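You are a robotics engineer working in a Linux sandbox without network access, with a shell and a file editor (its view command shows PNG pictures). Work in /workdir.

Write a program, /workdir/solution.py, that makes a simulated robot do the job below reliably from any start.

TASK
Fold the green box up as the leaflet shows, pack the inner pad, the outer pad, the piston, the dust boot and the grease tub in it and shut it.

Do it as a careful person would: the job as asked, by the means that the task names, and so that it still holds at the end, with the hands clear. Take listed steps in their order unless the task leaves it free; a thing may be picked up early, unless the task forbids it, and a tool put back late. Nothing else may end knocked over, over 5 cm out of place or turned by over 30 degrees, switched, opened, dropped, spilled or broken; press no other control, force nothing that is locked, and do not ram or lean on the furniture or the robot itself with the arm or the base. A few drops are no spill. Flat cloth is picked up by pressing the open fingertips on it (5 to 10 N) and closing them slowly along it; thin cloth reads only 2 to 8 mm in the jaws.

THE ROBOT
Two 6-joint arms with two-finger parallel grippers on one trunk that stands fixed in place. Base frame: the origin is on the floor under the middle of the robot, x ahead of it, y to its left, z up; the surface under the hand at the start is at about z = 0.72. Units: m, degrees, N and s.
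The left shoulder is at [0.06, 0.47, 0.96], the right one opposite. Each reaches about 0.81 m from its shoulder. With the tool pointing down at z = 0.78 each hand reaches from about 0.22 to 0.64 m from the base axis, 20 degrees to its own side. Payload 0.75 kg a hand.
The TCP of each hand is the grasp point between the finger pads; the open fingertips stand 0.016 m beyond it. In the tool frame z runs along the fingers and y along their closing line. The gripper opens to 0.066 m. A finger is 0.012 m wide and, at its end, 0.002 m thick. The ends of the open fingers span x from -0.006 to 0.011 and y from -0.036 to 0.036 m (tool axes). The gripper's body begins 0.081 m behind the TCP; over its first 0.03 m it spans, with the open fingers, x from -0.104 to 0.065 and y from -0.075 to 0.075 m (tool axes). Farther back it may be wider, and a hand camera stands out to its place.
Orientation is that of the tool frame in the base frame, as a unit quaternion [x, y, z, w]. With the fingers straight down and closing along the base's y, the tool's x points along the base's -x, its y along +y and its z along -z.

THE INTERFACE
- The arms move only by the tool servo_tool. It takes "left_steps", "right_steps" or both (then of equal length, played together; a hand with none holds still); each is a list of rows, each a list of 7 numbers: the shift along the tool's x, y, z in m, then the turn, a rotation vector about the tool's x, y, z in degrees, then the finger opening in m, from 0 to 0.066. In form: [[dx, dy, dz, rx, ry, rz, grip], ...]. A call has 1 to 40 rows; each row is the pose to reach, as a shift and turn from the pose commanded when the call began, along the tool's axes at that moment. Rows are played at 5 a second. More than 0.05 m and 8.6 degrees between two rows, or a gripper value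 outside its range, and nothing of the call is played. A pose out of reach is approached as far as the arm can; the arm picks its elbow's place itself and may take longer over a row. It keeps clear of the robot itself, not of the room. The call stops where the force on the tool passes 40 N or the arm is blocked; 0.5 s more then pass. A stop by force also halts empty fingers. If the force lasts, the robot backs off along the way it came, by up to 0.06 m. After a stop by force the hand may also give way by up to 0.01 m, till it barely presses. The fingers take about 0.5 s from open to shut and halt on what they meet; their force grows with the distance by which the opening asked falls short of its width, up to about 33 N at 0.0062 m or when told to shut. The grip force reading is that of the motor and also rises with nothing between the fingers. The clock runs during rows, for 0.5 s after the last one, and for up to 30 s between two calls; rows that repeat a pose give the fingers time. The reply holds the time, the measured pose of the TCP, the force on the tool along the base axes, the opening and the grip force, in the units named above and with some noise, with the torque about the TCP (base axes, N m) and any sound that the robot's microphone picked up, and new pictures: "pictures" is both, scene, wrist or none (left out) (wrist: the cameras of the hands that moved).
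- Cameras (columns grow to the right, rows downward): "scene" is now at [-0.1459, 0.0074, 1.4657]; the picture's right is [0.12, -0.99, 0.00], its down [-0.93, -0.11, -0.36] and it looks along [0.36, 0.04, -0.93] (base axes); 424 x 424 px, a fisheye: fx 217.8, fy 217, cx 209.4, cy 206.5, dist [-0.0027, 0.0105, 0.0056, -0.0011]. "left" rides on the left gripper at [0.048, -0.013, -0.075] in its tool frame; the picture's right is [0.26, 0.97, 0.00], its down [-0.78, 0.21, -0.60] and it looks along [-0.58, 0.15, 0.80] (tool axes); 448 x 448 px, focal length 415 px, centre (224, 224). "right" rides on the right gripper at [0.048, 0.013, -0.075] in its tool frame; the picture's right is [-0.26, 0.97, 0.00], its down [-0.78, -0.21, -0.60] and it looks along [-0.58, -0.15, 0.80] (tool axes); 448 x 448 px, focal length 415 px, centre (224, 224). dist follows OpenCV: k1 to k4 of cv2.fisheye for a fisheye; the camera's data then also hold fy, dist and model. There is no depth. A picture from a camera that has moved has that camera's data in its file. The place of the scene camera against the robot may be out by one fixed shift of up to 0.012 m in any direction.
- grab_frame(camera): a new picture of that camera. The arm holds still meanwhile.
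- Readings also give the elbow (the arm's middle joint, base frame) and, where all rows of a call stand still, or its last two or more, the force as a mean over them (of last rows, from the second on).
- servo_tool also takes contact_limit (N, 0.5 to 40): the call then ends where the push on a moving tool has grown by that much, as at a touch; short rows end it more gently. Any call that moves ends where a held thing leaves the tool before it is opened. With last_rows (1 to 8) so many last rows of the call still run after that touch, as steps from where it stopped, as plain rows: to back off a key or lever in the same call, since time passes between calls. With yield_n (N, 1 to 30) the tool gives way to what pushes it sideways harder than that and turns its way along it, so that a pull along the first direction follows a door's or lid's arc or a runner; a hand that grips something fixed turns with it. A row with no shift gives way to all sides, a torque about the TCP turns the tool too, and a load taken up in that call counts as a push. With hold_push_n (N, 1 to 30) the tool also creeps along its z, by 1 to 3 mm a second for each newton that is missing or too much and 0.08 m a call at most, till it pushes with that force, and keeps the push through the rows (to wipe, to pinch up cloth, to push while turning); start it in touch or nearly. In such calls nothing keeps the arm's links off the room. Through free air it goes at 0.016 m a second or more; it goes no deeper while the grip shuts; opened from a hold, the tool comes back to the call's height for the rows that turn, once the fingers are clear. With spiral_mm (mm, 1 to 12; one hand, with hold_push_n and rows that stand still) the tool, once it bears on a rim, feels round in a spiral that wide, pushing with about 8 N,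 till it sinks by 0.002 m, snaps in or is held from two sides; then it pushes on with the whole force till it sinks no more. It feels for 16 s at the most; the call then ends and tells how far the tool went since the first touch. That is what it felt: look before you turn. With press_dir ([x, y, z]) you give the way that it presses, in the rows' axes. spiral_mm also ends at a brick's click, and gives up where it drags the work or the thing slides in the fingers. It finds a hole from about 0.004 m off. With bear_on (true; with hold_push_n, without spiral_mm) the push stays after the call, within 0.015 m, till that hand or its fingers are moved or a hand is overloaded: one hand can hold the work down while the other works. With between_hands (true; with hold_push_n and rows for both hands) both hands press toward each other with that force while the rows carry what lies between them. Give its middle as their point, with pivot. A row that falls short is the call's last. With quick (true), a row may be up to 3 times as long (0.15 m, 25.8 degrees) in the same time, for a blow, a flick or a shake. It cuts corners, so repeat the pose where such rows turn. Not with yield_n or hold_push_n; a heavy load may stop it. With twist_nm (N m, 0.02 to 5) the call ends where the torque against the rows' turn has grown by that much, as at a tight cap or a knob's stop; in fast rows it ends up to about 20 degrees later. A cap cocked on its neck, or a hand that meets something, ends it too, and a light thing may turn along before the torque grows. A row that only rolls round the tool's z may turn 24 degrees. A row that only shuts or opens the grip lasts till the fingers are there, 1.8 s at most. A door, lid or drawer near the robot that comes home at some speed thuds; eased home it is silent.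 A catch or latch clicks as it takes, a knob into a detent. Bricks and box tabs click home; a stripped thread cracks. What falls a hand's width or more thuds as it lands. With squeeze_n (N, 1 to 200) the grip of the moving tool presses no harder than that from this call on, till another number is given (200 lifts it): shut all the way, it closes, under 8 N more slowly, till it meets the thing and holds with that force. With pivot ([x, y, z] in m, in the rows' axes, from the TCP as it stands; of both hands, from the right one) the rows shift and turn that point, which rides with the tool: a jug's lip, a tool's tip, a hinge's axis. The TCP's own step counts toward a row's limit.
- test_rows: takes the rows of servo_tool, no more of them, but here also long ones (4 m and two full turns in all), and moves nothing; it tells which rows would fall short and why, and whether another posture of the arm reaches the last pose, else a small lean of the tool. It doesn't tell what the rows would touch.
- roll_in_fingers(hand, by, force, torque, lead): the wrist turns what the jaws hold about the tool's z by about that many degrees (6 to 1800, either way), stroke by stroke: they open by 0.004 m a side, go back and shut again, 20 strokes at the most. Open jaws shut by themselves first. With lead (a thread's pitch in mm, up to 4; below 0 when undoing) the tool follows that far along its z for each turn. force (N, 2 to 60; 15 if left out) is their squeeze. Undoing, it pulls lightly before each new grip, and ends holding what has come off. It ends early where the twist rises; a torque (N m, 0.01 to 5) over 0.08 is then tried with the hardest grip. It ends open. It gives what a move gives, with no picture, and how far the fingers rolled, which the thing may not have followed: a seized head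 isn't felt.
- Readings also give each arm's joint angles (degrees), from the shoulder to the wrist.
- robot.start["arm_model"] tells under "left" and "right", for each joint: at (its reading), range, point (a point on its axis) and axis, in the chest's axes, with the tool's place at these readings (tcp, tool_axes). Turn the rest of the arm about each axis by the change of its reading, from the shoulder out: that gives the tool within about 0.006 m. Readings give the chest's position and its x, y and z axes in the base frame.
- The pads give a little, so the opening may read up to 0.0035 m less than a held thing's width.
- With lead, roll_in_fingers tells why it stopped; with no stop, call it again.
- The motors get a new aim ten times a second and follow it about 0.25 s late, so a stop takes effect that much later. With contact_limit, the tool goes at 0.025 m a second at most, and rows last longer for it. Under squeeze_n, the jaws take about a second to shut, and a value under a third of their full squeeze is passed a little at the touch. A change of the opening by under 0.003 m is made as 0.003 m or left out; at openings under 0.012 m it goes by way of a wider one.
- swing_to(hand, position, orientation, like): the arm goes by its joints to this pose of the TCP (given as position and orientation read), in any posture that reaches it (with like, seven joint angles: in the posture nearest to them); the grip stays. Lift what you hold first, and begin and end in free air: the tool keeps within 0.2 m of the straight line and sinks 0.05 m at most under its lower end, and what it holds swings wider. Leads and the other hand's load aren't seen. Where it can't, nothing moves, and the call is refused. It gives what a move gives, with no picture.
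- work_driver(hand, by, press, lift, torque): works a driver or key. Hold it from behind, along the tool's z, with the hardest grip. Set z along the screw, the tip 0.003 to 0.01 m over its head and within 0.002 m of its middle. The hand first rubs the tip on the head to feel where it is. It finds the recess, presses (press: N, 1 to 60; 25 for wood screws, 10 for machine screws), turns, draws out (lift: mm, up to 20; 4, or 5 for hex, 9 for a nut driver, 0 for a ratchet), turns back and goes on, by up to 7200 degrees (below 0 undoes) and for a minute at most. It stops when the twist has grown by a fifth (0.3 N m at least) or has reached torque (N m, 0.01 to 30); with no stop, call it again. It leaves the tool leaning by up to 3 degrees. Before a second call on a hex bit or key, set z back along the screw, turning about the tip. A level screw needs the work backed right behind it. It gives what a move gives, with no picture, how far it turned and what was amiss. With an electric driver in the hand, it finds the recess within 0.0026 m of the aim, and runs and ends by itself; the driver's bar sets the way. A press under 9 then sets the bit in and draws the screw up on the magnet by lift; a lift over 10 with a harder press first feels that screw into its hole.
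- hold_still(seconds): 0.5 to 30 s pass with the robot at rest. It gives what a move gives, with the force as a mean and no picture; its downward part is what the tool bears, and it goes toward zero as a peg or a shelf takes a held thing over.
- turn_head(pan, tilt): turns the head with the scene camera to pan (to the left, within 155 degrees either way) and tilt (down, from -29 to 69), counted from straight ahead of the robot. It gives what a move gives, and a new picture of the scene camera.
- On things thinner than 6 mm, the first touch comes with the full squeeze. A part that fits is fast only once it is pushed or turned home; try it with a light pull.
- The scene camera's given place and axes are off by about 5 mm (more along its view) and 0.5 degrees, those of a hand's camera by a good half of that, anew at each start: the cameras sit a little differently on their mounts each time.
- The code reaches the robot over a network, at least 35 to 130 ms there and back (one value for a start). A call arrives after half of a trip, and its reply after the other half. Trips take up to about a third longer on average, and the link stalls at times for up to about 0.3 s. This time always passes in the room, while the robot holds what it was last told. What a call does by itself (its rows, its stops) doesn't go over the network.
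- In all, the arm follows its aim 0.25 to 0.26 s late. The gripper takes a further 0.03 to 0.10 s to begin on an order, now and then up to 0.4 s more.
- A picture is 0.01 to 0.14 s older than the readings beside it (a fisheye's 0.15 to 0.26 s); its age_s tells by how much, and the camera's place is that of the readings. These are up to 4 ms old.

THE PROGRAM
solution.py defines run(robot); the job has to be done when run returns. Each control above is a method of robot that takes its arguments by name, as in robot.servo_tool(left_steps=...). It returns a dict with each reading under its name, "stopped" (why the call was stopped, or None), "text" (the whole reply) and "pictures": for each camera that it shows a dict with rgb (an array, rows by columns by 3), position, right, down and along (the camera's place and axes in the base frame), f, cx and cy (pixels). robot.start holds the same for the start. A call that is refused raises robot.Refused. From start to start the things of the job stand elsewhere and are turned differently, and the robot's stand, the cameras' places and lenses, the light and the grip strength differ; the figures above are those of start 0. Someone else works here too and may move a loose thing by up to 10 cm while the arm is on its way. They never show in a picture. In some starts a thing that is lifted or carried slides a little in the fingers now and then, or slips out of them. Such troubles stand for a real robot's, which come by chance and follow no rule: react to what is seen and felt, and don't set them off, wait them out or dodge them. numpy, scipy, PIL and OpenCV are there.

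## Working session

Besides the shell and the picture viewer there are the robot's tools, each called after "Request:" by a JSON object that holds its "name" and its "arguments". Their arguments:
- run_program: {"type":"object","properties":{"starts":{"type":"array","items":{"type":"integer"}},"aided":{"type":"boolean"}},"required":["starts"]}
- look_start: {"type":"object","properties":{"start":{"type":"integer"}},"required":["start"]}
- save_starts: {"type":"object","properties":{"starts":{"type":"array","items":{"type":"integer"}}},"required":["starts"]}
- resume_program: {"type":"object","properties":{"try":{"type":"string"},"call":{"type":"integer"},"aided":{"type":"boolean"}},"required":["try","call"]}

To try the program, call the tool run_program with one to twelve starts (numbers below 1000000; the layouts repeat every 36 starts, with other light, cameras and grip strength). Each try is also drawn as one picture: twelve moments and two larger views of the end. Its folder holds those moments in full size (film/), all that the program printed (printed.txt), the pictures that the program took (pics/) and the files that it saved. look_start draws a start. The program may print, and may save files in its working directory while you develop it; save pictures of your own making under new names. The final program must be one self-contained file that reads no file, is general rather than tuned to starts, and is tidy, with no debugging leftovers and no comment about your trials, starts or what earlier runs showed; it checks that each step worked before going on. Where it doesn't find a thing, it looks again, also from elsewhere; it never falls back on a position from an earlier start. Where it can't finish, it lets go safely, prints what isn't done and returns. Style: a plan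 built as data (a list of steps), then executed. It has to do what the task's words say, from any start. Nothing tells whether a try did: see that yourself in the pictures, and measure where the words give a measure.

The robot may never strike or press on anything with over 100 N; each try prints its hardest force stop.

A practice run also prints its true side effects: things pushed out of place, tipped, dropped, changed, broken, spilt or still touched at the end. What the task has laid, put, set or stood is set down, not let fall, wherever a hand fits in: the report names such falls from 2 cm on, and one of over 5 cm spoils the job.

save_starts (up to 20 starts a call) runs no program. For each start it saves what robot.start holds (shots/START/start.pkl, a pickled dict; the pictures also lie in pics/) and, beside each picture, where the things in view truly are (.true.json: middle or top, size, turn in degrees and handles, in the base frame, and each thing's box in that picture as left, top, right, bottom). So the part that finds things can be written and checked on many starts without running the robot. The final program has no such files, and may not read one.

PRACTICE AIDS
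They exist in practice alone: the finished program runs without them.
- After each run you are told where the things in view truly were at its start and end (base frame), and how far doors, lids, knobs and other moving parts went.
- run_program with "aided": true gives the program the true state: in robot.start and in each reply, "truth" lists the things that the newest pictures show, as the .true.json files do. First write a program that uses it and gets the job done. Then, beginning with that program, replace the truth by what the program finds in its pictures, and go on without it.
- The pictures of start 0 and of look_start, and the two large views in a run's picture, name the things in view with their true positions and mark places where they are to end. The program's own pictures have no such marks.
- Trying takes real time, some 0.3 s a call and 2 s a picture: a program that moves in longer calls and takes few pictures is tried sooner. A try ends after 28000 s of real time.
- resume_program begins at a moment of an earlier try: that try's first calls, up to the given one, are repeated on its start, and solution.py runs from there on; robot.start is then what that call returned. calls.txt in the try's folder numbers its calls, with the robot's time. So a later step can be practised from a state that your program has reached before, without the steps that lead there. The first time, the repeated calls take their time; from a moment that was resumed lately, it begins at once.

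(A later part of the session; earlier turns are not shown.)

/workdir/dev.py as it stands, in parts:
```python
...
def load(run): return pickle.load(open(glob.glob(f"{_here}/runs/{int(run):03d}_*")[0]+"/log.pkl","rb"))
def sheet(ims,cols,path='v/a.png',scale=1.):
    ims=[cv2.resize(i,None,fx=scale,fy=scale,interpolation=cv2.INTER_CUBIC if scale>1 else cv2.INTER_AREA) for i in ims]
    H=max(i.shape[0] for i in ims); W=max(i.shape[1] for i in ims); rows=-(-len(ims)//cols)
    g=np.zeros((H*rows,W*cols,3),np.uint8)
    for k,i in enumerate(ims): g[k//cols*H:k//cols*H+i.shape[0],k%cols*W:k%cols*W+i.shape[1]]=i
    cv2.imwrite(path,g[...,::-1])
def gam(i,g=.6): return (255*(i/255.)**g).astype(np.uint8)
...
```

```bash
cd /workdir; cat src/a_head.py src/c_model.py src/f_rig.py
```

```text
import re

import numpy as np
import cv2
from scipy.spatial.transform import Rotation

HANDS = ('left', 'right')
OTHER = {'left': 'right', 'right': 'left'}
EX, EY, EZ = np.eye(3)


# ---------------------------------------------------------------- rigid motions

def vec(*v):
    return np.array(v, float)


def unit(v):
    return np.asarray(v, float) / np.linalg.norm(v)


def turn(axis, degrees):
    """The rotation matrix about a unit axis."""
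    return cv2.Rodrigues(np.asarray(axis, float) * np.radians(degrees))[0]


def rotvec(R):
    """The rotation vector of a matrix, in radians."""
    return Rotation.from_matrix(R).as_rotvec()


def frame(R=np.eye(3), p=(0, 0, 0)):
    T = np.eye(4)
    T[:3, :3], T[:3, 3] = R, p
    return T


def inv(T):
    return frame(T[:3, :3].T, -T[:3, :3].T @ T[:3, 3])


def apply(T, points):
    return np.asarray(points, float) @ T[:3, :3].T + T[:3, 3]


def hinge(axis, point, degrees):
    """The motion that turns about a line."""
    R = turn(axis, degrees)
    return frame(R, point - R @ point)


def blend(A, B, s):
    """The pose a share s of the way from A to B."""
    w = rotvec(A[:3, :3].T @ B[:3, :3])
    return frame(A[:3, :3] @ cv2.Rodrigues(w * s)[0], A[:3, 3] + s * (B[:3, 3] - A[:3, 3]))


def wrap(degrees):
    return (degrees + 180) % 360 - 180


# ---------------------------------------------------------------- the box's geometry
# Box axes: origin under the middle of the floor, X along the front wall, Y toward the lid, Z up.

CARD = .003


def _both(half):
    return half + [(-x, y) for x, y in half[::-1]]


def _panels():
    """name: (parent, hinge point, hinge axis, outline), all in the flat blank, from millimetres."""
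    table = {
        'floor': (None, (0, 0), EX, _both([(101.5, -76.5), (101.5, 76.5)])),
        'front': ('floor', (0, -76.5), -EX, _both([(101.5, -124.7), (101.5, -76.5)])),
        'top': ('front', (0, -124.7), -EX, _both([(98.5, -131.5), (98.5, -124.7)])),
        'inner': ('top', (0, -131.5), -EX, _both([(38.5, -176.3), (40, -179.3), (71.5, -179.3), (73.5, -176.3), (94.7, -176.3), (98.7, -131.5)])),
        'back': ('floor', (0, 76.5), EX, _both([(101.5, 76.5), (101.5, 124.7)])),
        'lid': ('back', (0, 124.7), EX, _both([(97.5, 124.7), (97.5, 267.8)])),
        'flap': ('lid', (0, 267.8), EX, _both([(91.8, 267.8), (81, 307.2)])),
    }
    for s, tag in ((-1, 'L'), (1, 'R')):
        def put(name, parent, point, axis, outline):
            table[name + tag] = (parent, (s * point[0], point[1]), axis, [(s * x, y) for x, y in outline][::s])
        put('side', 'floor', (101.5, 0), -s * EY, [(101.5, -73.3), (149.2, -73.3), (149.2, 73.3), (101.5, 73.3)])
        put('fear', 'side' + tag, (126, -73.3), -EX, [(104.3, -132.4), (137, -132.4), (147.2, -113), (147.2, -73.3), (104.3, -73.3)])
        put('bear', 'side' + tag, (126, 73.3), EX, [(104.3, 73.3), (147.2, 73.3), (147.2, 108), (137, 128.3), (104.3, 128.3)])
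        put('wing', 'lid', (97.2, 196), -s * EY, [(97.2, 130.5), (103, 131.8), (110, 135.1), (117, 142), (125, 152.9), (137, 173.3), (137, 246), (97.2, 260.1)])
    return {name: (parent, vec(*point, 1.5) / 1000, axis, np.array(outline, float) / 1000)
            for name, (parent, point, axis, outline) in table.items()}


PANELS = _panels()
FOLDS = [name for name in PANELS if name != 'floor']
SLOTS = [np.array([(s * x, y) for x, y in ((37.6, -71.8), (74, -71.8), (74, -67.4), (37.6, -67.4))][::s]) / 1000 for s in (-1, 1)]


def panel_frames(angles):
    """Where each panel's flat coordinates go in box axes, at these fold angles (degrees)."""
    F = {'floor': np.eye(4)}
    for name in FOLDS:
        parent, point, axis, _ = PANELS[name]
        a = angles.get(name, 0.)
        F[name] = F[parent] @ hinge(axis, point, a) if a else F[parent]
    return F


# ---------------------------------------------------------------- the robot

TABLE = .72
STIFFNESS = vec(200, 280, 380, 40, 100, 20)
FRICTION = vec(.15, 1.1, .45, .3, .35, .25)
SAG = vec(0, 2.7, .7, 0, 0, 0)


class Trouble(Exception):
    """A step did not work."""


class Arm:
    """What is known of one arm: its readings, its last command, and how both differ from the truth."""

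    def __init__(self, hand):
        self.hand = hand
        self.errors = np.zeros(15)
        self.mount = CAMERA[hand]
        self.lead = np.array([-FRICTION, FRICTION])
        self.way = np.zeros(6)
        self.astray = False
        self.q = self.goal = self.command = self.read = self.grip = self.width = None

    def true_pose(self, q, errors=None):
        e = self.errors if errors is None else errors
        return frame(p=e[6:9]) @ links(self.hand, q + np.degrees(e[:6]))[0] @ nudge(e[9:])

    def joints(self, T, like=None):
        """The joint readings at which the tool truly has the pose T."""
        e = self.errors
        q = joints_for(self.hand, frame(p=-e[6:9]) @ T @ inv(nudge(e[9:])), like)
        return None if q is None else q - np.degrees(e[:6])

    @property
    def pose(self):
        return self.true_pose(self.q)

    @property
    def aim(self):
        return self.true_pose(self.goal)

    def push(self, q, force):
        """How far the joints must be told to go on for the fingertips to push with this force."""
        J = jacobian(self.hand, q)
        lever = links(self.hand, q)[0][:3, :3] @ TIP
        return np.degrees(J.T @ np.r_[force, np.cross(lever, force)] / STIFFNESS)

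    def sag(self, q):
        T, points, axes = links(self.hand, q)
        return SAG * (np.cross(apply(T, (0, 0, -.1)) - points, EZ) * axes).sum(1)

    def ahead(self, q):
        """The lead that the joints need against their sag, and against their friction the way that they go now."""
        return self.sag(q) + self.lead.mean(0) + self.way * (self.lead[1] - self.lead[0]) / 2

    def resting(self):
        """The command that a stop leaves behind: it holds the arm where it is."""
        return links(self.hand, self.q + self.sag(self.q))[0]


def between(A, B, grip):
    """As few rows as will take the tool from one commanded pose to another."""
    D = inv(A) @ B
    n = int(max(np.linalg.norm(D[:3, 3]) / .049, np.degrees(np.linalg.norm(rotvec(D[:3, :3]))) / 8.5)) + 1
    return [(blend(A, B, k / n), grip) for k in range(1, n + 1)]


class Rig:
    """Moves the tools along true paths, and takes pictures."""

    def __init__(self, robot):
        self.robot = robot
        self.arm = {h: Arm(h) for h in HANDS}
        self.scene_error, self.carrying = np.eye(4), False
        self.log = []
        self.take(robot.start)
        for arm in self.arm.values():
            arm.command, arm.goal, arm.grip = arm.read, arm.q, arm.width

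    def take(self, reply):
        self.reply = reply
        for h, arm in self.arm.items():
            q = np.delete(reply[h + '_joint angles'], 2)
            arm.read = frame(Rotation.from_quat(reply[h + '_orientation']).as_matrix(), reply[h + '_position'])
            J = jacobian(h, q)[:3]
            miss = arm.read[:3, 3] - links(h, q)[0][:3, 3]
            arm.q = q + np.degrees(J.T @ np.linalg.solve(J @ J.T + .05 * np.eye(3), miss))
            arm.width, arm.force = reply[h + '_gripper_width'], np.array(reply[h + '_contact_force'])
        self.log.append(dict(reply={k: v for k, v in reply.items() if k != 'pictures'}, n=self.robot.n, state=pickle.dumps(getattr(self, 'state', None)), scene_error=self.scene_error, arms={h: pickle.loads(pickle.dumps(vars(a))) for h, a in self.arm.items()}))  # DEV

    def swing(self, hand, T, like=None):
        arm = self.arm[hand]
        q = joints_for(hand, T, like)
        self.take(self.robot.swing_to(hand=hand, position=T[:3, 3].tolist(), orientation=Rotation.from_matrix(T[:3, :3]).as_quat().tolist(),
                                      like=np.insert(q, 2, 0).tolist()))
        arm.way, arm.command, arm.goal, arm.astray = np.zeros(6), T, q, False

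    def send(self, tracks, **options):
        """Plays commanded poses with openings, a list for each hand. Card that gives way between the fingers does not end it."""
        length = max(map(len, tracks.values()))
        tracks = {h: track + track[-1:] * (length - len(track)) for h, track in tracks.items()}
        done, slips = 0, 0
        while done < length:
            count = min(40, length - done)
            for h, track in tracks.items():
                for k in range(1, count):
                    if np.linalg.norm(rotvec(self.arm[h].command[:3, :3].T @ track[done + k][0][:3, :3])) > np.radians(100):
                        count = min(count, k)
            steps = {}
            for h, track in tracks.items():
                moves = [(inv(self.arm[h].command) @ T, grip) for T, grip in track[done:done + count]]
                steps[h + '_steps'] = [[*D[:3, 3].tolist(), *np.degrees(rotvec(D[:3, :3])).tolist(), float(grip)] for D, grip in moves]
                self.arm[h].command, self.arm[h].grip = track[done + count - 1]
            self.take(self.robot.servo_tool(**steps, **options))
            stopped = self.reply['stopped']
            if stopped or any('out of reach' in key for key in self.reply): print('stopped:', stopped, [v for k, v in self.reply.items() if 'out of reach' in k])  # DEV
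            if stopped and 'left the tool' in stopped and not self.carrying and slips < 4:
                row = done + max(0, int(re.search(r'\d+', stopped)[0]) - 2)
                rest = {h: tracks[h][row:] if h in tracks else [(arm.command, arm.grip)] for h, arm in self.arm.items()}
                for h, arm in self.arm.items():
                    arm.command = arm.resting()
                    rest[h] = between(arm.command, *rest[h][0]) + rest[h][1:]
                length = max(map(len, rest.values()))
                tracks, done, slips = {h: track + track[-1:] * (length - len(track)) for h, track in rest.items()}, 0, slips + 1
            elif stopped or any('out of reach' in key for key in self.reply):
                for h in HANDS if stopped else tracks:
                    arm = self.arm[h]
                    arm.command, arm.goal, arm.way, arm.astray = arm.resting(), arm.q, np.zeros(6), True
                return False
            else:
                done += count
        return True

    def track(self, hand, joints, grip=None, force=None, after=()):
        """The commands that take the joints through these readings, after some that are still to be sent."""
        arm = self.arm[hand]
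        grips = np.broadcast_to(arm.grip if grip is None else grip, len(joints))
        forces = np.broadcast_to(np.zeros(3) if force is None else force, (len(joints), 3))
        rows, last, held = [], after[-1][0] if after else arm.command, arm.goal.copy()
        for q, grip, force in zip(joints, grips, forces):
            moved = np.abs(q - held) > .12
            arm.way, held = np.where(moved, np.sign(q - held), arm.way), np.where(moved, q, held)
            T = links(hand, q + arm.ahead(q) + arm.push(q, force))[0]
            rows += between(last, T, grip)
            last = T
        arm.goal = joints[-1]
        return rows

    def line(self, hand, poses, step=.025):
        """Joint readings along straight lines through these true poses."""
        arm = self.arm[hand]
        A, joints = arm.aim, [arm.goal]
        for B in poses:
            n = int(max(np.linalg.norm(B[:3, 3] - A[:3, 3]) / step, np.degrees(np.linalg.norm(rotvec(A[:3, :3].T @ B[:3, :3]))) / min(6.5, step * 500))) + 1
            for k in range(1, n + 1):
                joints.append(arm.joints(blend(A, B, k / n), joints[-1]))
                if slack(joints[-1]) < -1:
                    raise Trouble(f'the {hand} hand cannot reach {B[:3, 3].round(3)}')
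            A = B
        return joints[1:]

    def sweep(self, hand, q):
        """Joint readings along a straight line in the joints."""
        start = self.arm[hand].goal
        poses = [links(hand, start + (q - start) * s)[0] for s in np.linspace(0, 1, 13)]
        cost = max(max(np.linalg.norm(B[:3, 3] - A[:3, 3]) / .04, np.degrees(np.linalg.norm(rotvec(A[:3, :3].T @ B[:3, :3]))) / 7.5)
                   for A, B in zip(poses, poses[1:]))
        n = int(12 * cost) + 1
        return [start + (q - start) * k / n for k in range(1, n + 1)]

    def move(self, hand, poses, step=.025, grip=None, force=None, **options):
        poses = poses if isinstance(poses, list) else [poses]
        return self.send({hand: self.track(hand, self.line(hand, poses, step), grip, force)}, **options)

    def follow(self, hand, stroke, **options):
        """Goes through the points of a stroke; the opening changes in steps that the fingers can make."""
        arm, rows = self.arm[hand], []
        before = given = arm.grip
        for way in stroke:
            joints, grips = self.line(hand, [way.pose], way.step), []
            for grip in np.linspace(before, way.grip, len(joints) + 1)[1:]:
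                if abs(grip - given) >= .003 or grip == way.grip in (0, WIDE):
                    given = grip
                grips.append(given)
            rows += self.track(hand, joints, grips, way.force, rows)
            rows += rows[-1:] * way.wait
            before = way.grip
        return self.send({hand: rows}, **options)

    def wait(self, seconds):
        self.take(self.robot.hold_still(seconds=seconds))

    def press_home(self, hand, force, seconds, most=20.):
        """Stays at the goal for a while, pushing along a force as hard as it takes for the fingertips to be there."""
        arm, way = self.arm[hand], unit(force)
        for _ in range(int(seconds / 1.5)):
            miss = np.dot(apply(arm.aim, TIP) - apply(arm.pose, TIP), way)
            force = way * np.clip(np.dot(force, way) + 700 * miss, 0, most)
            if not self.send({hand: self.track(hand, [arm.goal], force=force) * 5}):
                return False
        return True

    def settle(self, hand, within=.0012, tries=3):
        """In free air: brings the joints to their goal, and learns their friction on the way."""
        arm = self.arm[hand]
        for _ in range(tries):
            miss = arm.goal - arm.q
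            if np.linalg.norm(apply(arm.aim, TIP) - apply(arm.pose, TIP)) < within:
                break
            for j in np.flatnonzero(np.abs(miss) > .1):
                if arm.way[j]:
                    arm.lead[int(arm.way[j] > 0), j] += .5 * miss[j]
                arm.way[j] = np.sign(miss[j])
            self.send({hand: self.track(hand, [arm.goal])})

    def look(self, camera):
        """A new picture, with the camera where it truly is."""
        reply = self.robot.grab_frame(camera=camera)
        view = View(reply['pictures'][camera])
        if camera == 'scene':
            view.pose = view.pose @ self.scene_error
        else:
            arm = self.arm[camera]
            view.hand, view.q = camera, arm.q
            view.pose = arm.pose @ arm.mount
            view.hidden = finger_mask(view, arm.mount, arm.width)
        self.log.append(dict(snap=camera, pic=reply['pictures'][camera], truth=reply.get('truth'), pose=view.pose, hidden=np.packbits(view.hidden > 0), q=getattr(view, 'q', None)))  # DEV
        return view


def tool_pose(tip, z, y, finger=0, width=0.):
    """The tool's pose with a fingertip (the one at +y or -y; 0 for the middle) at tip, its z as given and its y as near to y as may be."""
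    z = unit(z)
    y = unit(np.asarray(y, float) - z * np.dot(y, z))
    R = np.array([np.cross(y, z), y, z]).T
    return frame(R, tip - R @ (TIP + EY * finger * width / 2))


PARK = {h: tool_pose((.33, .47 * SIDE[h], 1.03), -EZ, EY) for h in HANDS}


def calibrate(rig, views, scene, pose):
    """Finds the errors of both arms' readings, and of the scene camera's place, from pictures of the flat blank. Gives the blank's pose."""
    for h, arm in rig.arm.items():
        arm.mount = find_mount(h, [v for v in views if v.hand == h])
    spread = np.r_[np.tile(np.r_[np.radians([.8, 1, 1, 2.5, 2, 2.5]), [.004] * 3, [.004] * 3, [.006] * 3], 2), .02, .02, .05]

    def unpack(x):
        return {'left': x[:15], 'right': x[15:30]}, frame(turn(EZ, yaw_of(pose) + np.degrees(x[32])), pose[:3, 3] + (x[30], x[31], 0))

    x, seen = np.zeros(33), []
    for rough in (True, False):
        errors, box = unpack(x)
        seen = []
        for view in views:
            arm = rig.arm[view.hand]
            view.pose, view.hidden = arm.true_pose(view.q, errors[view.hand]) @ arm.mount, finger_mask(view, arm.mount, WIDE)
            guess = find_blank(view, TABLE, box, .07)[0] if rough else box
            fit = Fit([view], guess, box_spread=(1e-5, .01), camera_spread=(.02, 4.), reaches=(24, 16, 12, 8, 5, 3, 3) if rough else (8, 5, 3, 3))
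            if fit.count > 60 and fit.share > .6:
                spread_of_view = np.linalg.inv(fit.information[6:, 6:] + np.eye(6)) + np.diag([.0005 ** 2] * 3 + [.0015 ** 2] * 3)
                seen.append((view, inv(fit.cameras[0]) @ fit.pose, np.linalg.cholesky(np.linalg.inv(spread_of_view)).T))

        def misses(x):
            errors, box = unpack(x)
            out = [x / spread]
            for view, box_in_camera, weight in seen:
                arm = rig.arm[view.hand]
                D = box_in_camera @ inv(box) @ arm.true_pose(view.q, errors[view.hand]) @ arm.mount
                out.append(weight @ np.r_[D[:3, 3], cv2.Rodrigues(D[:3, :3])[0][:, 0]])
            return np.concatenate(out)

        for scale in (100, 10, 3, 3):
            r = misses(x)
            J = np.array([(misses(x + 1e-6 * e) - r) / 1e-6 for e in np.eye(33)]).T
            w = np.r_[np.ones(33), np.repeat(1 / (1 + (r[33:].reshape(-1, 6) ** 2).mean(1) / scale ** 2), 6)]
            x = x - np.linalg.solve(J.T @ (J * w[:, None]), J.T @ (w * r))
    errors, box = unpack(x)
    for h, arm in rig.arm.items():
        arm.errors = errors[h]
    print('calibration', [v.hand[0] for v, _, _ in seen], np.sqrt((r[33:].reshape(-1, 6) ** 2).mean(1)).round(1))  # DEV
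    scene.pose = scene.pose @ inv(rig.scene_error)
    given = scene.pose
    scene.pose = box @ inv(pose) @ given
    fit = Fit([scene], box, box_spread=(1e-5, .01), camera_spread=(.01, .7))
    rig.scene_error = inv(given) @ fit.cameras[0]
    scene.pose = fit.cameras[0]
    return box, {h: sum(v.hand == h for v, _, _ in seen) for h in HANDS}
```

```bash
cd /workdir; cat dev.py; cat exp/devkit.py; cat build.sh; python3 - <<'E'
import sys; sys.path.insert(0,'/workdir')
from dev import *
L=load(57)
for e in L:
    if 'reply' in e:
        r=e['reply']; print(e['n'], r['time'], {k:v for k,v in r.items() if k not in ('text','truth','arm_model') and not k.startswith(('left_','right_','chest','head'))})
E
```

```text
import glob,os,sys,pickle,json
_here=os.path.dirname(os.path.abspath(__file__))
for _f in sorted(glob.glob(_here+'/src/[a-y]_*.py')): exec(compile(open(_f).read(),_f,'exec'))
np.set_printoptions(precision=3,suppress=True,linewidth=170)
def load(run): return pickle.load(open(glob.glob(f"{_here}/runs/{int(run):03d}_*")[0]+"/log.pkl","rb"))
def sheet(ims,cols,path='v/a.png',scale=1.):
    ims=[cv2.resize(i,None,fx=scale,fy=scale,interpolation=cv2.INTER_CUBIC if scale>1 else cv2.INTER_AREA) for i in ims]
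    H=max(i.shape[0] for i in ims); W=max(i.shape[1] for i in ims); rows=-(-len(ims)//cols)
    g=np.zeros((H*rows,W*cols,3),np.uint8)
    for k,i in enumerate(ims): g[k//cols*H:k//cols*H+i.shape[0],k%cols*W:k%cols*W+i.shape[1]]=i
    cv2.imwrite(path,g[...,::-1])
def gam(i,g=.6): return (255*(i/255.)**g).astype(np.uint8)
def draw(view,C,B,angles={},scale=1):
    im=cv2.resize(gam(np.clip(view.rgb,0,255),.75),None,fx=scale,fy=scale,interpolation=cv2.INTER_CUBIC)
    panel,P,uv,n,beyond=visible_rim(view,inv(C)@B,panel_frames(angles))
    for (u,v),b in zip((uv+.5)*scale-.5,beyond): cv2.circle(im,(int(round(u)),int(round(v))),1 if scale>1.9 else 0,(255,0,255) if b<0 else (255,255,0),-1)
    return im
def view_of(e):
    v=View(e['pic'],e['pose']); v.hidden=np.unpackbits(e['hidden'])[:v.light.size].reshape(v.light.shape).astype(np.float32); v.hand=e['snap']; v.q=e['q']; return v
def arm_of(e,h):
    a=Arm(h); vars(a).update(e['arms'][h]); return a
def box_of(e):
    s=pickle.loads(e['state']); return s['box'] if isinstance(s,dict) else s
def tips(run,h,lo=0,hi=999):
    for e in load(run):
        if 'reply' in e and lo<=e['n']<=hi and e['state'] and box_of(e) is not None:
            a=arm_of(e,h); B=box_of(e); T=inv(B)@a.pose
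            print(e['n'],*[(apply(T,TIP+EY*s*a.width/2)*1000).round(1) for s in (-1,1)],'z',T[:3,2].round(2),'F',(B[:3,:3].T@a.force).round(),'g',e['reply'][h+'_grasp_force'],'w',round(a.width*1000,1),'ask',round(a.grip*1000,1))
class Dummy:
    """A robot that does as told, for dry runs."""
    Refused=Exception
    def __init__(s): s.start=load(21)[0]['reply']
def dry(run,n):
    e=[e for e in load(run) if 'reply' in e and e['n']<=n][-1]
    rig=Rig.__new__(Rig); rig.arm={h:arm_of(e,h) for h in HANDS}; rig.log=[]; rig.carrying=False; rig.reply=e['reply']; rig.rows=0
    def send(tracks,**o):
        rig.rows+=max(map(len,tracks.values()))+3
        for h,t in tracks.items():
            a=rig.arm[h]; a.command,a.grip=t[-1]; a.q=a.goal; a.width=a.grip
        return True
    rig.send=send; rig.wait=lambda s:setattr(rig,"rows",rig.rows+5*s); room=Room(rig); st=pickle.loads(e['state']); room.box,room.angles=st['box'],dict(st['angles'])
    room.things['leaflet'] = block(np.eye(4), (.64, -.15, .72), (.85, .3, .985))
    return rig,room
def sync(*a): pass
def cheat(*a): pass
def dryrun(path,run,n):
    import time
    g=dict(globals()); rig,room=dry(run,n); t=time.time()
    g.update(lab=lambda r:(rig,room),cheat=lambda *a:None,save=lambda r:None); exec(open("exp/steps.py").read()+open(path).read(),g); g['run'](None)
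    print('dry: %.0f s of motion, %.1f s cpu'%(rig.rows/5,time.time()-t)); return rig,room
def scan(path,run,n,poses):
    import io,contextlib,re
    for x,y,yaw in poses:
        g=dict(globals()); rig,room=dry(run,n); room.box=frame(turn(EZ,yaw),(x,y,TABLE))
        for h,a in rig.arm.items(): a.q=a.goal=a.joints(PARK[h]); a.command=PARK[h]
        g.update(lab=lambda r:(rig,room),cheat=lambda *a:None,save=lambda r:None); exec(open("exp/steps.py").read()+open(path).read(),g); o=io.StringIO()
        with contextlib.redirect_stdout(o): g['run'](None)
        t=o.getvalue(); c=[float(v) for v in re.findall(r'cost (\S+)',t)]
        print(x,y,yaw,'sum %.1f'%sum(c),' '.join('%.1f'%v for v in c),*re.findall('TROUBLE.*',t))
def fresh(box,angles):
    rig,room=dry(25,53); room.box=frame(turn(EZ,box[2]),(box[0],box[1],TABLE)); room.angles=dict(angles)
    for h,a in rig.arm.items(): a.q=a.goal=a.joints(PARK[h]); a.command=PARK[h]; a.grip=a.width=0.
    return rig,room
def trial(box,angles,f):
    import io,contextlib,re
    rig,room=fresh(box,angles); o=io.StringIO()
    with contextlib.redirect_stdout(o):
        try: f(room)
        except Trouble as e: print('TROUBLE',e)
    t=o.getvalue(); return '  -  ' if 'TROUBLE' in t else '%5.1f'%sum(map(float,re.findall(r'cost (\S+)',t)))
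def table(title,angles,fs,xs=(.36,.38,.40,.42),ys=(-.02,.02,.06,.1,.14,.18),yaw=0):
    print(title,'yaw',yaw,'| y',ys)
    for x in xs: print(x,' | '.join(''.join(trial((x,y,yaw),angles,f) for y in ys) for f in fs))
def why(room,hand,stroke,touch):
    arm,other=room.rig.arm[hand],room.rig.arm[OTHER[hand]]; js=[None]
    for w in stroke: js.append(arm.joints(w.pose,js[-1]))
    js=js[1:]; s=[slack(q) for q in js]; k=int(np.argmin(s)); out='slack %.0f@%d %s'%(s[k],k,None if js[k] is None else js[k].round())
    others=arm_balls(other,other.q,other.width); G={}
    for k,(q,w) in enumerate(zip(js,stroke)):
        if q is None: continue
        b=arm_balls(arm,q,w.width)
        g=dict(deck=distances(b,[DECK])-RADII,things=distances(b,list(room.things.values()))-RADII,other=(np.linalg.norm(b[:,None]-others,axis=2)-RADII).min(1)-.004-RADII,
               body=(distances(b,[BENCH]+room.panels())-RADII)[~ON_FINGER],fing=(distances(b,room.panels(touch))-RADII)[ON_FINGER])
        for n,v in g.items(): G[n]=min(G.get(n,(9,0)),(v.min(),k))
    return out+' '+' '.join('%s %.0f@%d'%(n,v*1000,k) for n,(v,k) in G.items() if v<.012)
import pickle, base64, zlib
class Counted:
    def __init__(s, robot, n=0): s.r, s.n, s.start, s.Refused = robot, n, robot.start, robot.Refused
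    def __getattr__(s, k):
        f = getattr(s.r, k)
        def g(*a, **kw):
            s.n += 1
            return f(*a, **kw)
        return g
def ckpt(rig, state, name):
    pickle.dump(dict(n=rig.robot.n, arms={h: vars(a) for h, a in rig.arm.items()}, scene_error=rig.scene_error, state=state), open(f'ck_{name}.pkl', 'wb'))
    print('CKPT', name, 'call', rig.robot.n)
def restore(robot):
    d = pickle.loads(zlib.decompress(base64.b64decode(RESUME)))
    rig = Rig(Counted(robot, d['n']))
    for h, a in rig.arm.items(): vars(a).update(d['arms'][h])
    rig.scene_error = d['scene_error']; rig.state = d['state']
    return rig, d['state']
SHORT = {'left side': 'sideL', 'right side': 'sideR', 'front wall': 'front', 'wall top': 'top', 'inner wall': 'inner', 'back wall': 'back', 'lid': 'lid', 'lid flap': 'flap',
         'left front ear': 'fearL', 'right front ear': 'fearR', 'left back ear': 'bearL', 'right back ear': 'bearR', 'left lid wing': 'wingL', 'right lid wing': 'wingR'}
def truth_of(truth):
    A, B = {}, None
    for t in truth or []:
        if 'now' in t and t['name'][10:] in SHORT: A[SHORT[t['name'][10:]]] = t['now']
        if t['name'] == 'green box': B = t
    return A, B
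SHOWN = {}
def say(rig, tag, hand=None, box=None):
    A, B = truth_of(rig.reply.get('truth'))
    s = f'{rig.robot.n} {tag:10s}'
    if hand:
        a = rig.arm[hand]; tip = apply(inv(box) @ a.pose, TIP) * 1000; aim = apply(inv(box) @ a.aim, TIP) * 1000
        s += ' tip %.0f %.0f %.1f miss %.1f %.1f %.1f' % (*tip, *(tip - aim)) + ' F %.0f %.0f %.0f' % tuple(box[:3, :3].T @ a.force) + ' w %.1f g %.0f' % (a.width * 1000, rig.reply[hand + '_grasp_force'])
    s += " | " + " ".join(f"{k} {v:.0f}" for k, v in sorted(A.items()) if abs(v - SHOWN.get(k, 0)) > .9); SHOWN.update({k: v for k, v in A.items() if abs(v - SHOWN.get(k, 0)) > .9})
    if B: s += ' | %.0f %.0f %.0f y%.0f t%.0f' % (*np.array(B['centre']) * 1000, B['yaw'], B['tilt'])
    for k in rig.reply:
        if 'sound' in k or 'hear' in k: s += f' {k}={rig.reply[k]}'
    print(s)
def save(rig): pickle.dump(rig.log, open('log.pkl', 'wb'))
def aim_camera(rig, h, eye, target, roll):
    best = None
    for a in range(0, 360, 6):
        z = unit(np.asarray(target) - eye); y = turn(z, a) @ unit(np.cross(z, (.3, .5, .81)))
        T = frame(np.array([np.cross(y, z), y, z]).T, eye) @ inv(CAMERA[h]); q = rig.arm[h].joints(T)
        if slack(q) < 3 or q[4] < 12: continue
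        c = abs(q[5] - roll) + .5 * abs(q[3])
        if best is None or c < best[0]: best = (c, q)
def go(rig, h, q, grip=None):
    if q.shape == (4, 4): q = rig.arm[h].joints(q)
    return rig.send({h: rig.track(h, rig.sweep(h, q), grip)})
def startup(robot):
    rig = Rig(Counted(robot))
    for h in HANDS: rig.swing(h, PARK[h])
    rig.take(rig.robot.turn_head(pan=10, tilt=58)); scene = View(rig.reply['pictures']['scene'])
    B, m = find_blank(scene, TABLE); B = Fit([scene], B, box_spread=(.02, 5), camera_spread=(1e-4, .01)).pose
    views = []
    for h, spec in (('left', (((-.06, .16, .27), (0, .1), -70), ((0, .1, .3), (0, 0), 0), ((-.05, .12, .28), (0, .05), 80))),
                    ('right', (((-.02, -.2, .26), (0, -.03), -60), ((-.14, -.2, .22), (0, -.03), 0), ((-.1, -.16, .27), (0, 0), 70)))):
        for eye, tgt, roll in spec:
            q = aim_camera(rig, h, apply(B, eye), apply(B, (*tgt, 0)), roll)
            if q is None: print('no view', h, eye); continue
            go(rig, h, q); rig.send({h: rig.track(h, [q])}); views.append(rig.look(h))
        go(rig, h, PARK[h])
    box, n = calibrate(rig, views, scene, B)
    return rig, box
def refit(rig, B, h='left', angles={}, loose={}):
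    v = rig.look(h); f = Fit([v], B, angles, loose, box_spread=(.006, 3.), camera_spread=(.0005, .1), reaches=(20, 12, 8, 5, 3, 3))
    return f.pose
def lab(robot, B=None):
    rig, st = restore(robot); room = Room(rig)
    if isinstance(st, dict): room.box, room.angles = st['box'], dict(st['angles'])
    else: room.box = st
    room.things['leaflet'] = block(np.eye(4), (.64, -.15, .72), (.85, .3, .985))
    return rig, room
def sync(rig, room, tag='', hand=None):
    A, B = truth_of(rig.reply.get('truth')); room.angles.update(A)
    rig.state = dict(box=room.box, angles=dict(room.angles)); rig.log[[i for i, e in enumerate(rig.log) if 'reply' in e][-1]]['state'] = pickle.dumps(rig.state)
    say(rig, tag, hand, room.box)
def relook(rig, room, h):
    v = rig.look(h); f = Fit([v], room.box, room.angles, {k: 1.5 for k, a in room.angles.items() if a > 3}, box_spread=(.006, 3.), camera_spread=(.0005, .1), reaches=(20, 12, 8, 5, 3, 3))
    D = inv(room.box) @ f.pose; print('   relook', (D[:2, 3] * 1000).round(1), round(yaw_of(D), 1), f.count, round(f.share, 2))
    room.box = frame(turn(EZ, yaw_of(f.pose)), (*f.pose[:2, 3], TABLE))
def truth_pose(truth, angles):
    A, B = truth_of(truth); F = panel_frames({**angles, **A}); a, b = [], []
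    for t in truth or []:
        n = 'floor' if t['name'] == 'green box' else SHORT.get(t['name'][10:]) if 'now' in t else None
        if n and n[:4] != 'wing':
            o = PANELS[n][3]; a.append(apply(F[n], (*(o.min(0) + o.max(0)) / 2, CARD / 2))[:2]); b.append(t['centre'][:2])
    if len(a) < 3: return None
    a, b = np.array(a), np.array(b); u, v = a - a.mean(0), b - b.mean(0)
    R = turn(EZ, np.degrees(np.arctan2((u[:, 0] * v[:, 1] - u[:, 1] * v[:, 0]).sum(), (u * v).sum())))
    return frame(R, (*(b.mean(0) - R[:2, :2] @ a.mean(0)), TABLE))
GAUGE = frame(turn(EZ, -4.24), (.41655, .02093, 0)) @ inv(frame(turn(EZ, -3.88), (.4187, .0202, 0)))
def cheat(rig, room, cam='scene'):
    if cam: rig.look(cam); truth = rig.log[-1]['truth']
    else: truth = rig.reply.get('truth')
    room.angles.update(truth_of(truth)[0]); T = truth_pose(truth, room.angles)
    if T is not None: room.box = GAUGE @ T
#!/bin/bash
# build.sh exp/X.py [RUN CKPTNAME|CALL]
cd /workdir; cat src/[a-y]_*.py exp/devkit.py > solution.py
if [ -n "$2" ]; then python3 - $2 $3 >> solution.py <<'P'
import sys,glob,zlib,base64,pickle
f=glob.glob(f'/workdir/runs/{int(sys.argv[1]):03d}_*')[0]
if sys.argv[2].isdigit() or sys.argv[2]=='last':
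    L=[e for e in pickle.load(open(f+'/log.pkl','rb')) if 'reply' in e and (sys.argv[2]=='last' or e['n']<=int(sys.argv[2]))]; e=L[-1]
    b=pickle.dumps(dict(n=e['n'],arms=e['arms'],scene_error=e['scene_error'],state=pickle.loads(e['state'])))
else: b=open(f'{f}/ck_{sys.argv[2]}.pkl','rb').read()
print('RESUME =',repr(base64.b64encode(zlib.compress(b)).decode())); print('try',f.split('/')[-1],'call',pickle.loads(b)['n'],file=sys.stderr)
P
else echo 'RESUME = None' >> solution.py; fi
cat exp/steps.py $1 >> solution.py; python3 -m py_compile solution.py
295 615.9 {'stopped': None, 'time': 615.9, "right joints allow a turn about the tool's z of": [130.0, -220.0], 'stops so far': '1, the hardest at 40 N'}
296 617.8 {'stopped': None, 'time': 617.8, "right joints allow a turn about the tool's z of": [190.0, -150.0], 'stops so far': '1, the hardest at 40 N'}
297 619.1 {'stopped': None, 'time': 619.1, "right joints allow a turn about the tool's z of": [210.0, -140.0], 'stops so far': '1, the hardest at 40 N'}
298 620.0 {'stopped': None, 'time': 620.0, "right joints allow a turn about the tool's z of": [210.0, -140.0], 'stops so far': '1, the hardest at 40 N'}
299 625.7 {'stopped': None, 'time': 625.7, "right joints allow a turn about the tool's z of": [160.0, -180.0], 'stops so far': '1, the hardest at 40 N'}
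300 628.3 {'stopped': None, 'time': 628.3, "right joints allow a turn about the tool's z of": [180.0, -160.0], 'stops so far': '1, the hardest at 40 N'}
302 629.5 {'stopped': None, 'time': 629.5, "right joints allow a turn about the tool's z of": [190.0, -150.0], 'stops so far': '1, the hardest at 40 N'}
303 633.1 {'stopped': None, 'time': 633.1, "right joints allow a turn about the tool's z of": [170.0, -170.0], 'stops so far': '1, the hardest at 40 N'}
304 634.5 {'stopped': None, 'time': 634.5, "right joints allow a turn about the tool's z of": [180.0, -170.0], 'stops so far': '1, the hardest at 40 N'}
305 636.5 {'stopped': None, 'time': 636.5, "right joints allow a turn about the tool's z of": [120.0, -230.0], 'stops so far': '1, the hardest at 40 N'}
306 638.5 {'stopped': None, 'time': 638.5, "right joints allow a turn about the tool's z of": [110.0, -230.0], 'stops so far': '1, the hardest at 40 N'}
307 639.3 {'stopped': None, 'time': 639.3, "right joints allow a turn about the tool's z of": [110.0, -230.0], 'stops so far': '1, the hardest at 40 N'}
308 641.3 {'stopped': None, 'time': 641.3, "right joints allow a turn about the tool's z of": [110.0, -230.0], 'stops so far': '1, the hardest at 40 N'}
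309 644.9 {'stopped': None, 'time': 644.9, 'stops so far': '1, the hardest at 40 N'}
310 648.5 {'stopped': None, 'time': 648.5, 'stops so far': '1, the hardest at 40 N'}
311 652.1 {'stopped': None, 'time': 652.1, 'stops so far': '1, the hardest at 40 N'}
312 654.3 {'stopped': None, 'time': 654.3, "right joints allow a turn about the tool's z of": [110.0, -230.0], 'stops so far': '1, the hardest at 40 N'}
313 658.9 {'stopped': None, 'time': 658.9, 'stops so far': '1, the hardest at 40 N'}
314 661.3 {'stopped': None, 'time': 661.3, "right joints allow a turn about the tool's z of": [110.0, -230.0], 'stops so far': '1, the hardest at 40 N'}
```

```bash
cd /workdir; python3 - <<'E'
import sys; sys.path.insert(0,'/workdir')
from dev import *
L=load(57)
for e in L:
    if 'reply' in e and e['n'] in (312,):
        print(e['reply']['text'][:1500])
for e in L:
    if 'reply' in e and e['n']>=308:
        print(e['n'],[(t['name'][10:],t.get('now')) for t in e['reply']['truth'] if 'now' in t and t['name'][10:] in('front wall','wall top','inner wall')], 'click' in e['reply']['text'])
e=[e for e in L if 'snap' in e][-1]
for t in e['truth']: print(t)
sheet([gam(e['pic']['rgb'],.7)],1,scale=2)
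E
ls runs/057_start34 runs/057_start34/film; tail -5 runs/057_start34/calls.txt
```

```text
time: 654.3
left_position: [0.4097, 0.0801, 0.7393]
left_orientation: [0.021, 0.954, -0.3, 0.006]
left_contact_force: [-3.0, 3.6, 18.6]
left_mean force: [-2.22, 3.53, 19.07]
left_torque: [-0.07, 0.16, -0.09]
left_gripper_width: 0.0
left_grasp_force: 16.6
left_joint angles: [38.2, 44.4, 0.0, 95.5, 60.3, 31.3, -15.0]
left_elbow: [0.2581, 0.3141, 1.133]
right_position: [0.3779, -0.0552, 0.7511]
right_orientation: [0.04, 0.999, -0.029, 0.008]
right_contact_force: [7.0, 6.1, 6.3]
right_mean force: [7.64, 7.12, 6.67]
right_torque: [-0.43, 0.31, 0.1]
right_gripper_width: 0.009
right_grasp_force: 21.0
right_joint angles: [53.5, 51.2, 0.0, 69.0, -2.8, 62.1, 59.4]
right_elbow: [0.2211, -0.2517, 1.1011]
right joints allow a turn about the tool's z of: [110.0, -230.0]
chest position: [-0.0005, -0.0, 0.96]
chest axes: [[1.0, 0.0, 0.0005], [0.0, 1.0, 0.0001], [-0.0005, -0.0001, 1.0]]
head pan, tilt: [10.1, 58.0]
stops so far: 1, the hardest at 40 N
308 [('inner wall', 65.5), ('front wall', 90.6), ('wall top', 92.6)] False
309 [('inner wall', 83.4), ('front wall', 90.6), ('wall top', 80.4)] False
310 [('inner wall', 97.6), ('front wall', 90.6), ('wall top', 72.2)] False
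311 [('inner wall', 104.2), ('front wall', 90.6), ('wall top', 69.2)] False
312 [('inner wall', 108.8), ('front wall', 90.5), ('wall top', 71.3)] False
313 [('inner wall', 108.8), ('front wall', 90.5), ('wall top', 71.4)] False
314 [('wall top', 69.6), ('inner wall', 108.7), ('front wall', 89.8)] False
{'name': 'green box', 'centre': [0.398, 0.011, 0.721], 'size': [0.203, 0.153, 0.003], 'yaw': -2.0, 'tilt': 0, 'foot_top_z': [0.72, 0.723]}
{'name': 'inner pad', 'centre': [0.284, -0.191, 0.728], 'size': [0.088, 0.042, 0.016], 'yaw': -42.0, 'tilt': 0, 'foot_top_z': [0.72, 0.736]}
{'name': 'green box inside', 'top': [0.398, 0.013, 0.723], 'size': [0.176, 0.116], 'yaw': -2.0}
{'name': 'outer pad', 'centre': [0.587, -0.21, 0.728], 'size': [0.088, 0.042, 0.016], 'yaw': -152.0, 'tilt': 0, 'foot_top_z': [0.72, 0.736]}
{'name': 'piston', 'centre': [0.32, -0.273, 0.733], 'size': [0.034, 0.034, 0.026], 'yaw': 165.0, 'tilt': 0, 'foot_top_z': [0.72, 0.746]}
{'name': 'dust boot', 'centre': [0.402, -0.211, 0.728], 'size': [0.044, 0.042, 0.016], 'yaw': -6.0, 'tilt': 0, 'foot_top_z': [0.72, 0.736]}
{'name': 'grease tub', 'centre': [0.615, -0.116, 0.732], 'size': [0.036, 0.036, 0.024], 'yaw': -122.0, 'tilt': 0, 'foot_top_z': [0.72, 0.744]}
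{'name': 'green box back wall', 'centre': [0.402, 0.112, 0.722], 'moves': 'turns', 'axis': [1.0, -0.04, 0.0], 'pivot': [0.401, 0.088, 0.721], 'now': 0.2, 'shut_open': [90.0, 0.0]}
{'name': 'green box wall top', 'centre': [0.395, -0.062, 0.771], 'moves': 'turns', 'axis': [-1.0, 0.04, 0.0], 'pivot': [0.395, -0.065, 0.77], 'now': 69.6, 'shut_open': [90.0, 0.0]}
{'name': 'green box right back ear', 'centre': [0.475, 0.082, 0.745], 'handles': [[0.454, 0.082, 0.74]], 'moves': 'turns', 'axis': [-0.02, 0.0, 1.0], 'pivot': [0.502, 0.081, 0.746], 'now': 90.1, 'shut_open': [90.0, 0.0]}
{'name': 'green box inner wall', 'centre': [0.395, -0.058, 0.748], 'handles': [[0.395, -0.058, 0.733]], 'moves': 'turns', 'axis': [-1.0, 0.04, 0.0], 'pivot': [0.395, -0.059, 0.772], 'now': 108.7, 'shut_open': [90.0, 0.0]}
{'name': 'green box front wall', 'centre': [0.395, -0.065, 0.746], 'moves': 'turns', 'axis': [-1.0, 0.04, 0.0], 'pivot': [0.395, -0.065, 0.722], 'now': 89.8, 'shut_open': [90.0, 0.0]}
{'name': 'green box right side', 'centre': [0.499, 0.008, 0.746], 'moves': 'turns', 'axis': [-0.04, -1.0, 0.0], 'pivot': [0.499, 0.007, 0.721], 'now': 91.4, 'shut_open': [90.0, 0.0]}
{'name': 'green box left side', 'centre': [0.297, 0.015, 0.746], 'moves': 'turns', 'axis': [0.04, 1.0, 0.0], 'pivot': [0.297, 0.015, 0.721], 'now': 91.4, 'shut_open': [90.0, 0.0]}
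{'name': 'green box lid', 'centre': [0.406, 0.208, 0.722], 'moves': 'turns', 'axis': [1.0, -0.04, 0.0], 'pivot': [0.403, 0.136, 0.722], 'now': -0.2, 'shut_open': [90.0, 0.0]}
{'name': 'green box left lid wing', 'centre': [0.291, 0.215, 0.722], 'handles': [[0.277, 0.227, 0.722]], 'moves': 'turns', 'axis': [0.04, 1.0, 0.0], 'pivot': [0.309, 0.211, 0.722], 'now': 0.3, 'shut_open': [90.0, 0.0]}
runs/057_start34:
calls.txt
film
film.png
log.pkl
pics
printed.txt
solution.py

runs/057_start34/film:
00_614s.png
01_614s.png
02_614s.png
03_649s.png
04_649s.png
05_649s.png
06_649s.png
07_649s.png
08_649s.png
09_662s.png
10_662s.png
11_662s.png
312 652.1 s hold_still
313 654.3 s servo_tool
314 658.9 s hold_still
315 661.3 s servo_tool
316 661.4 s grab_frame
```

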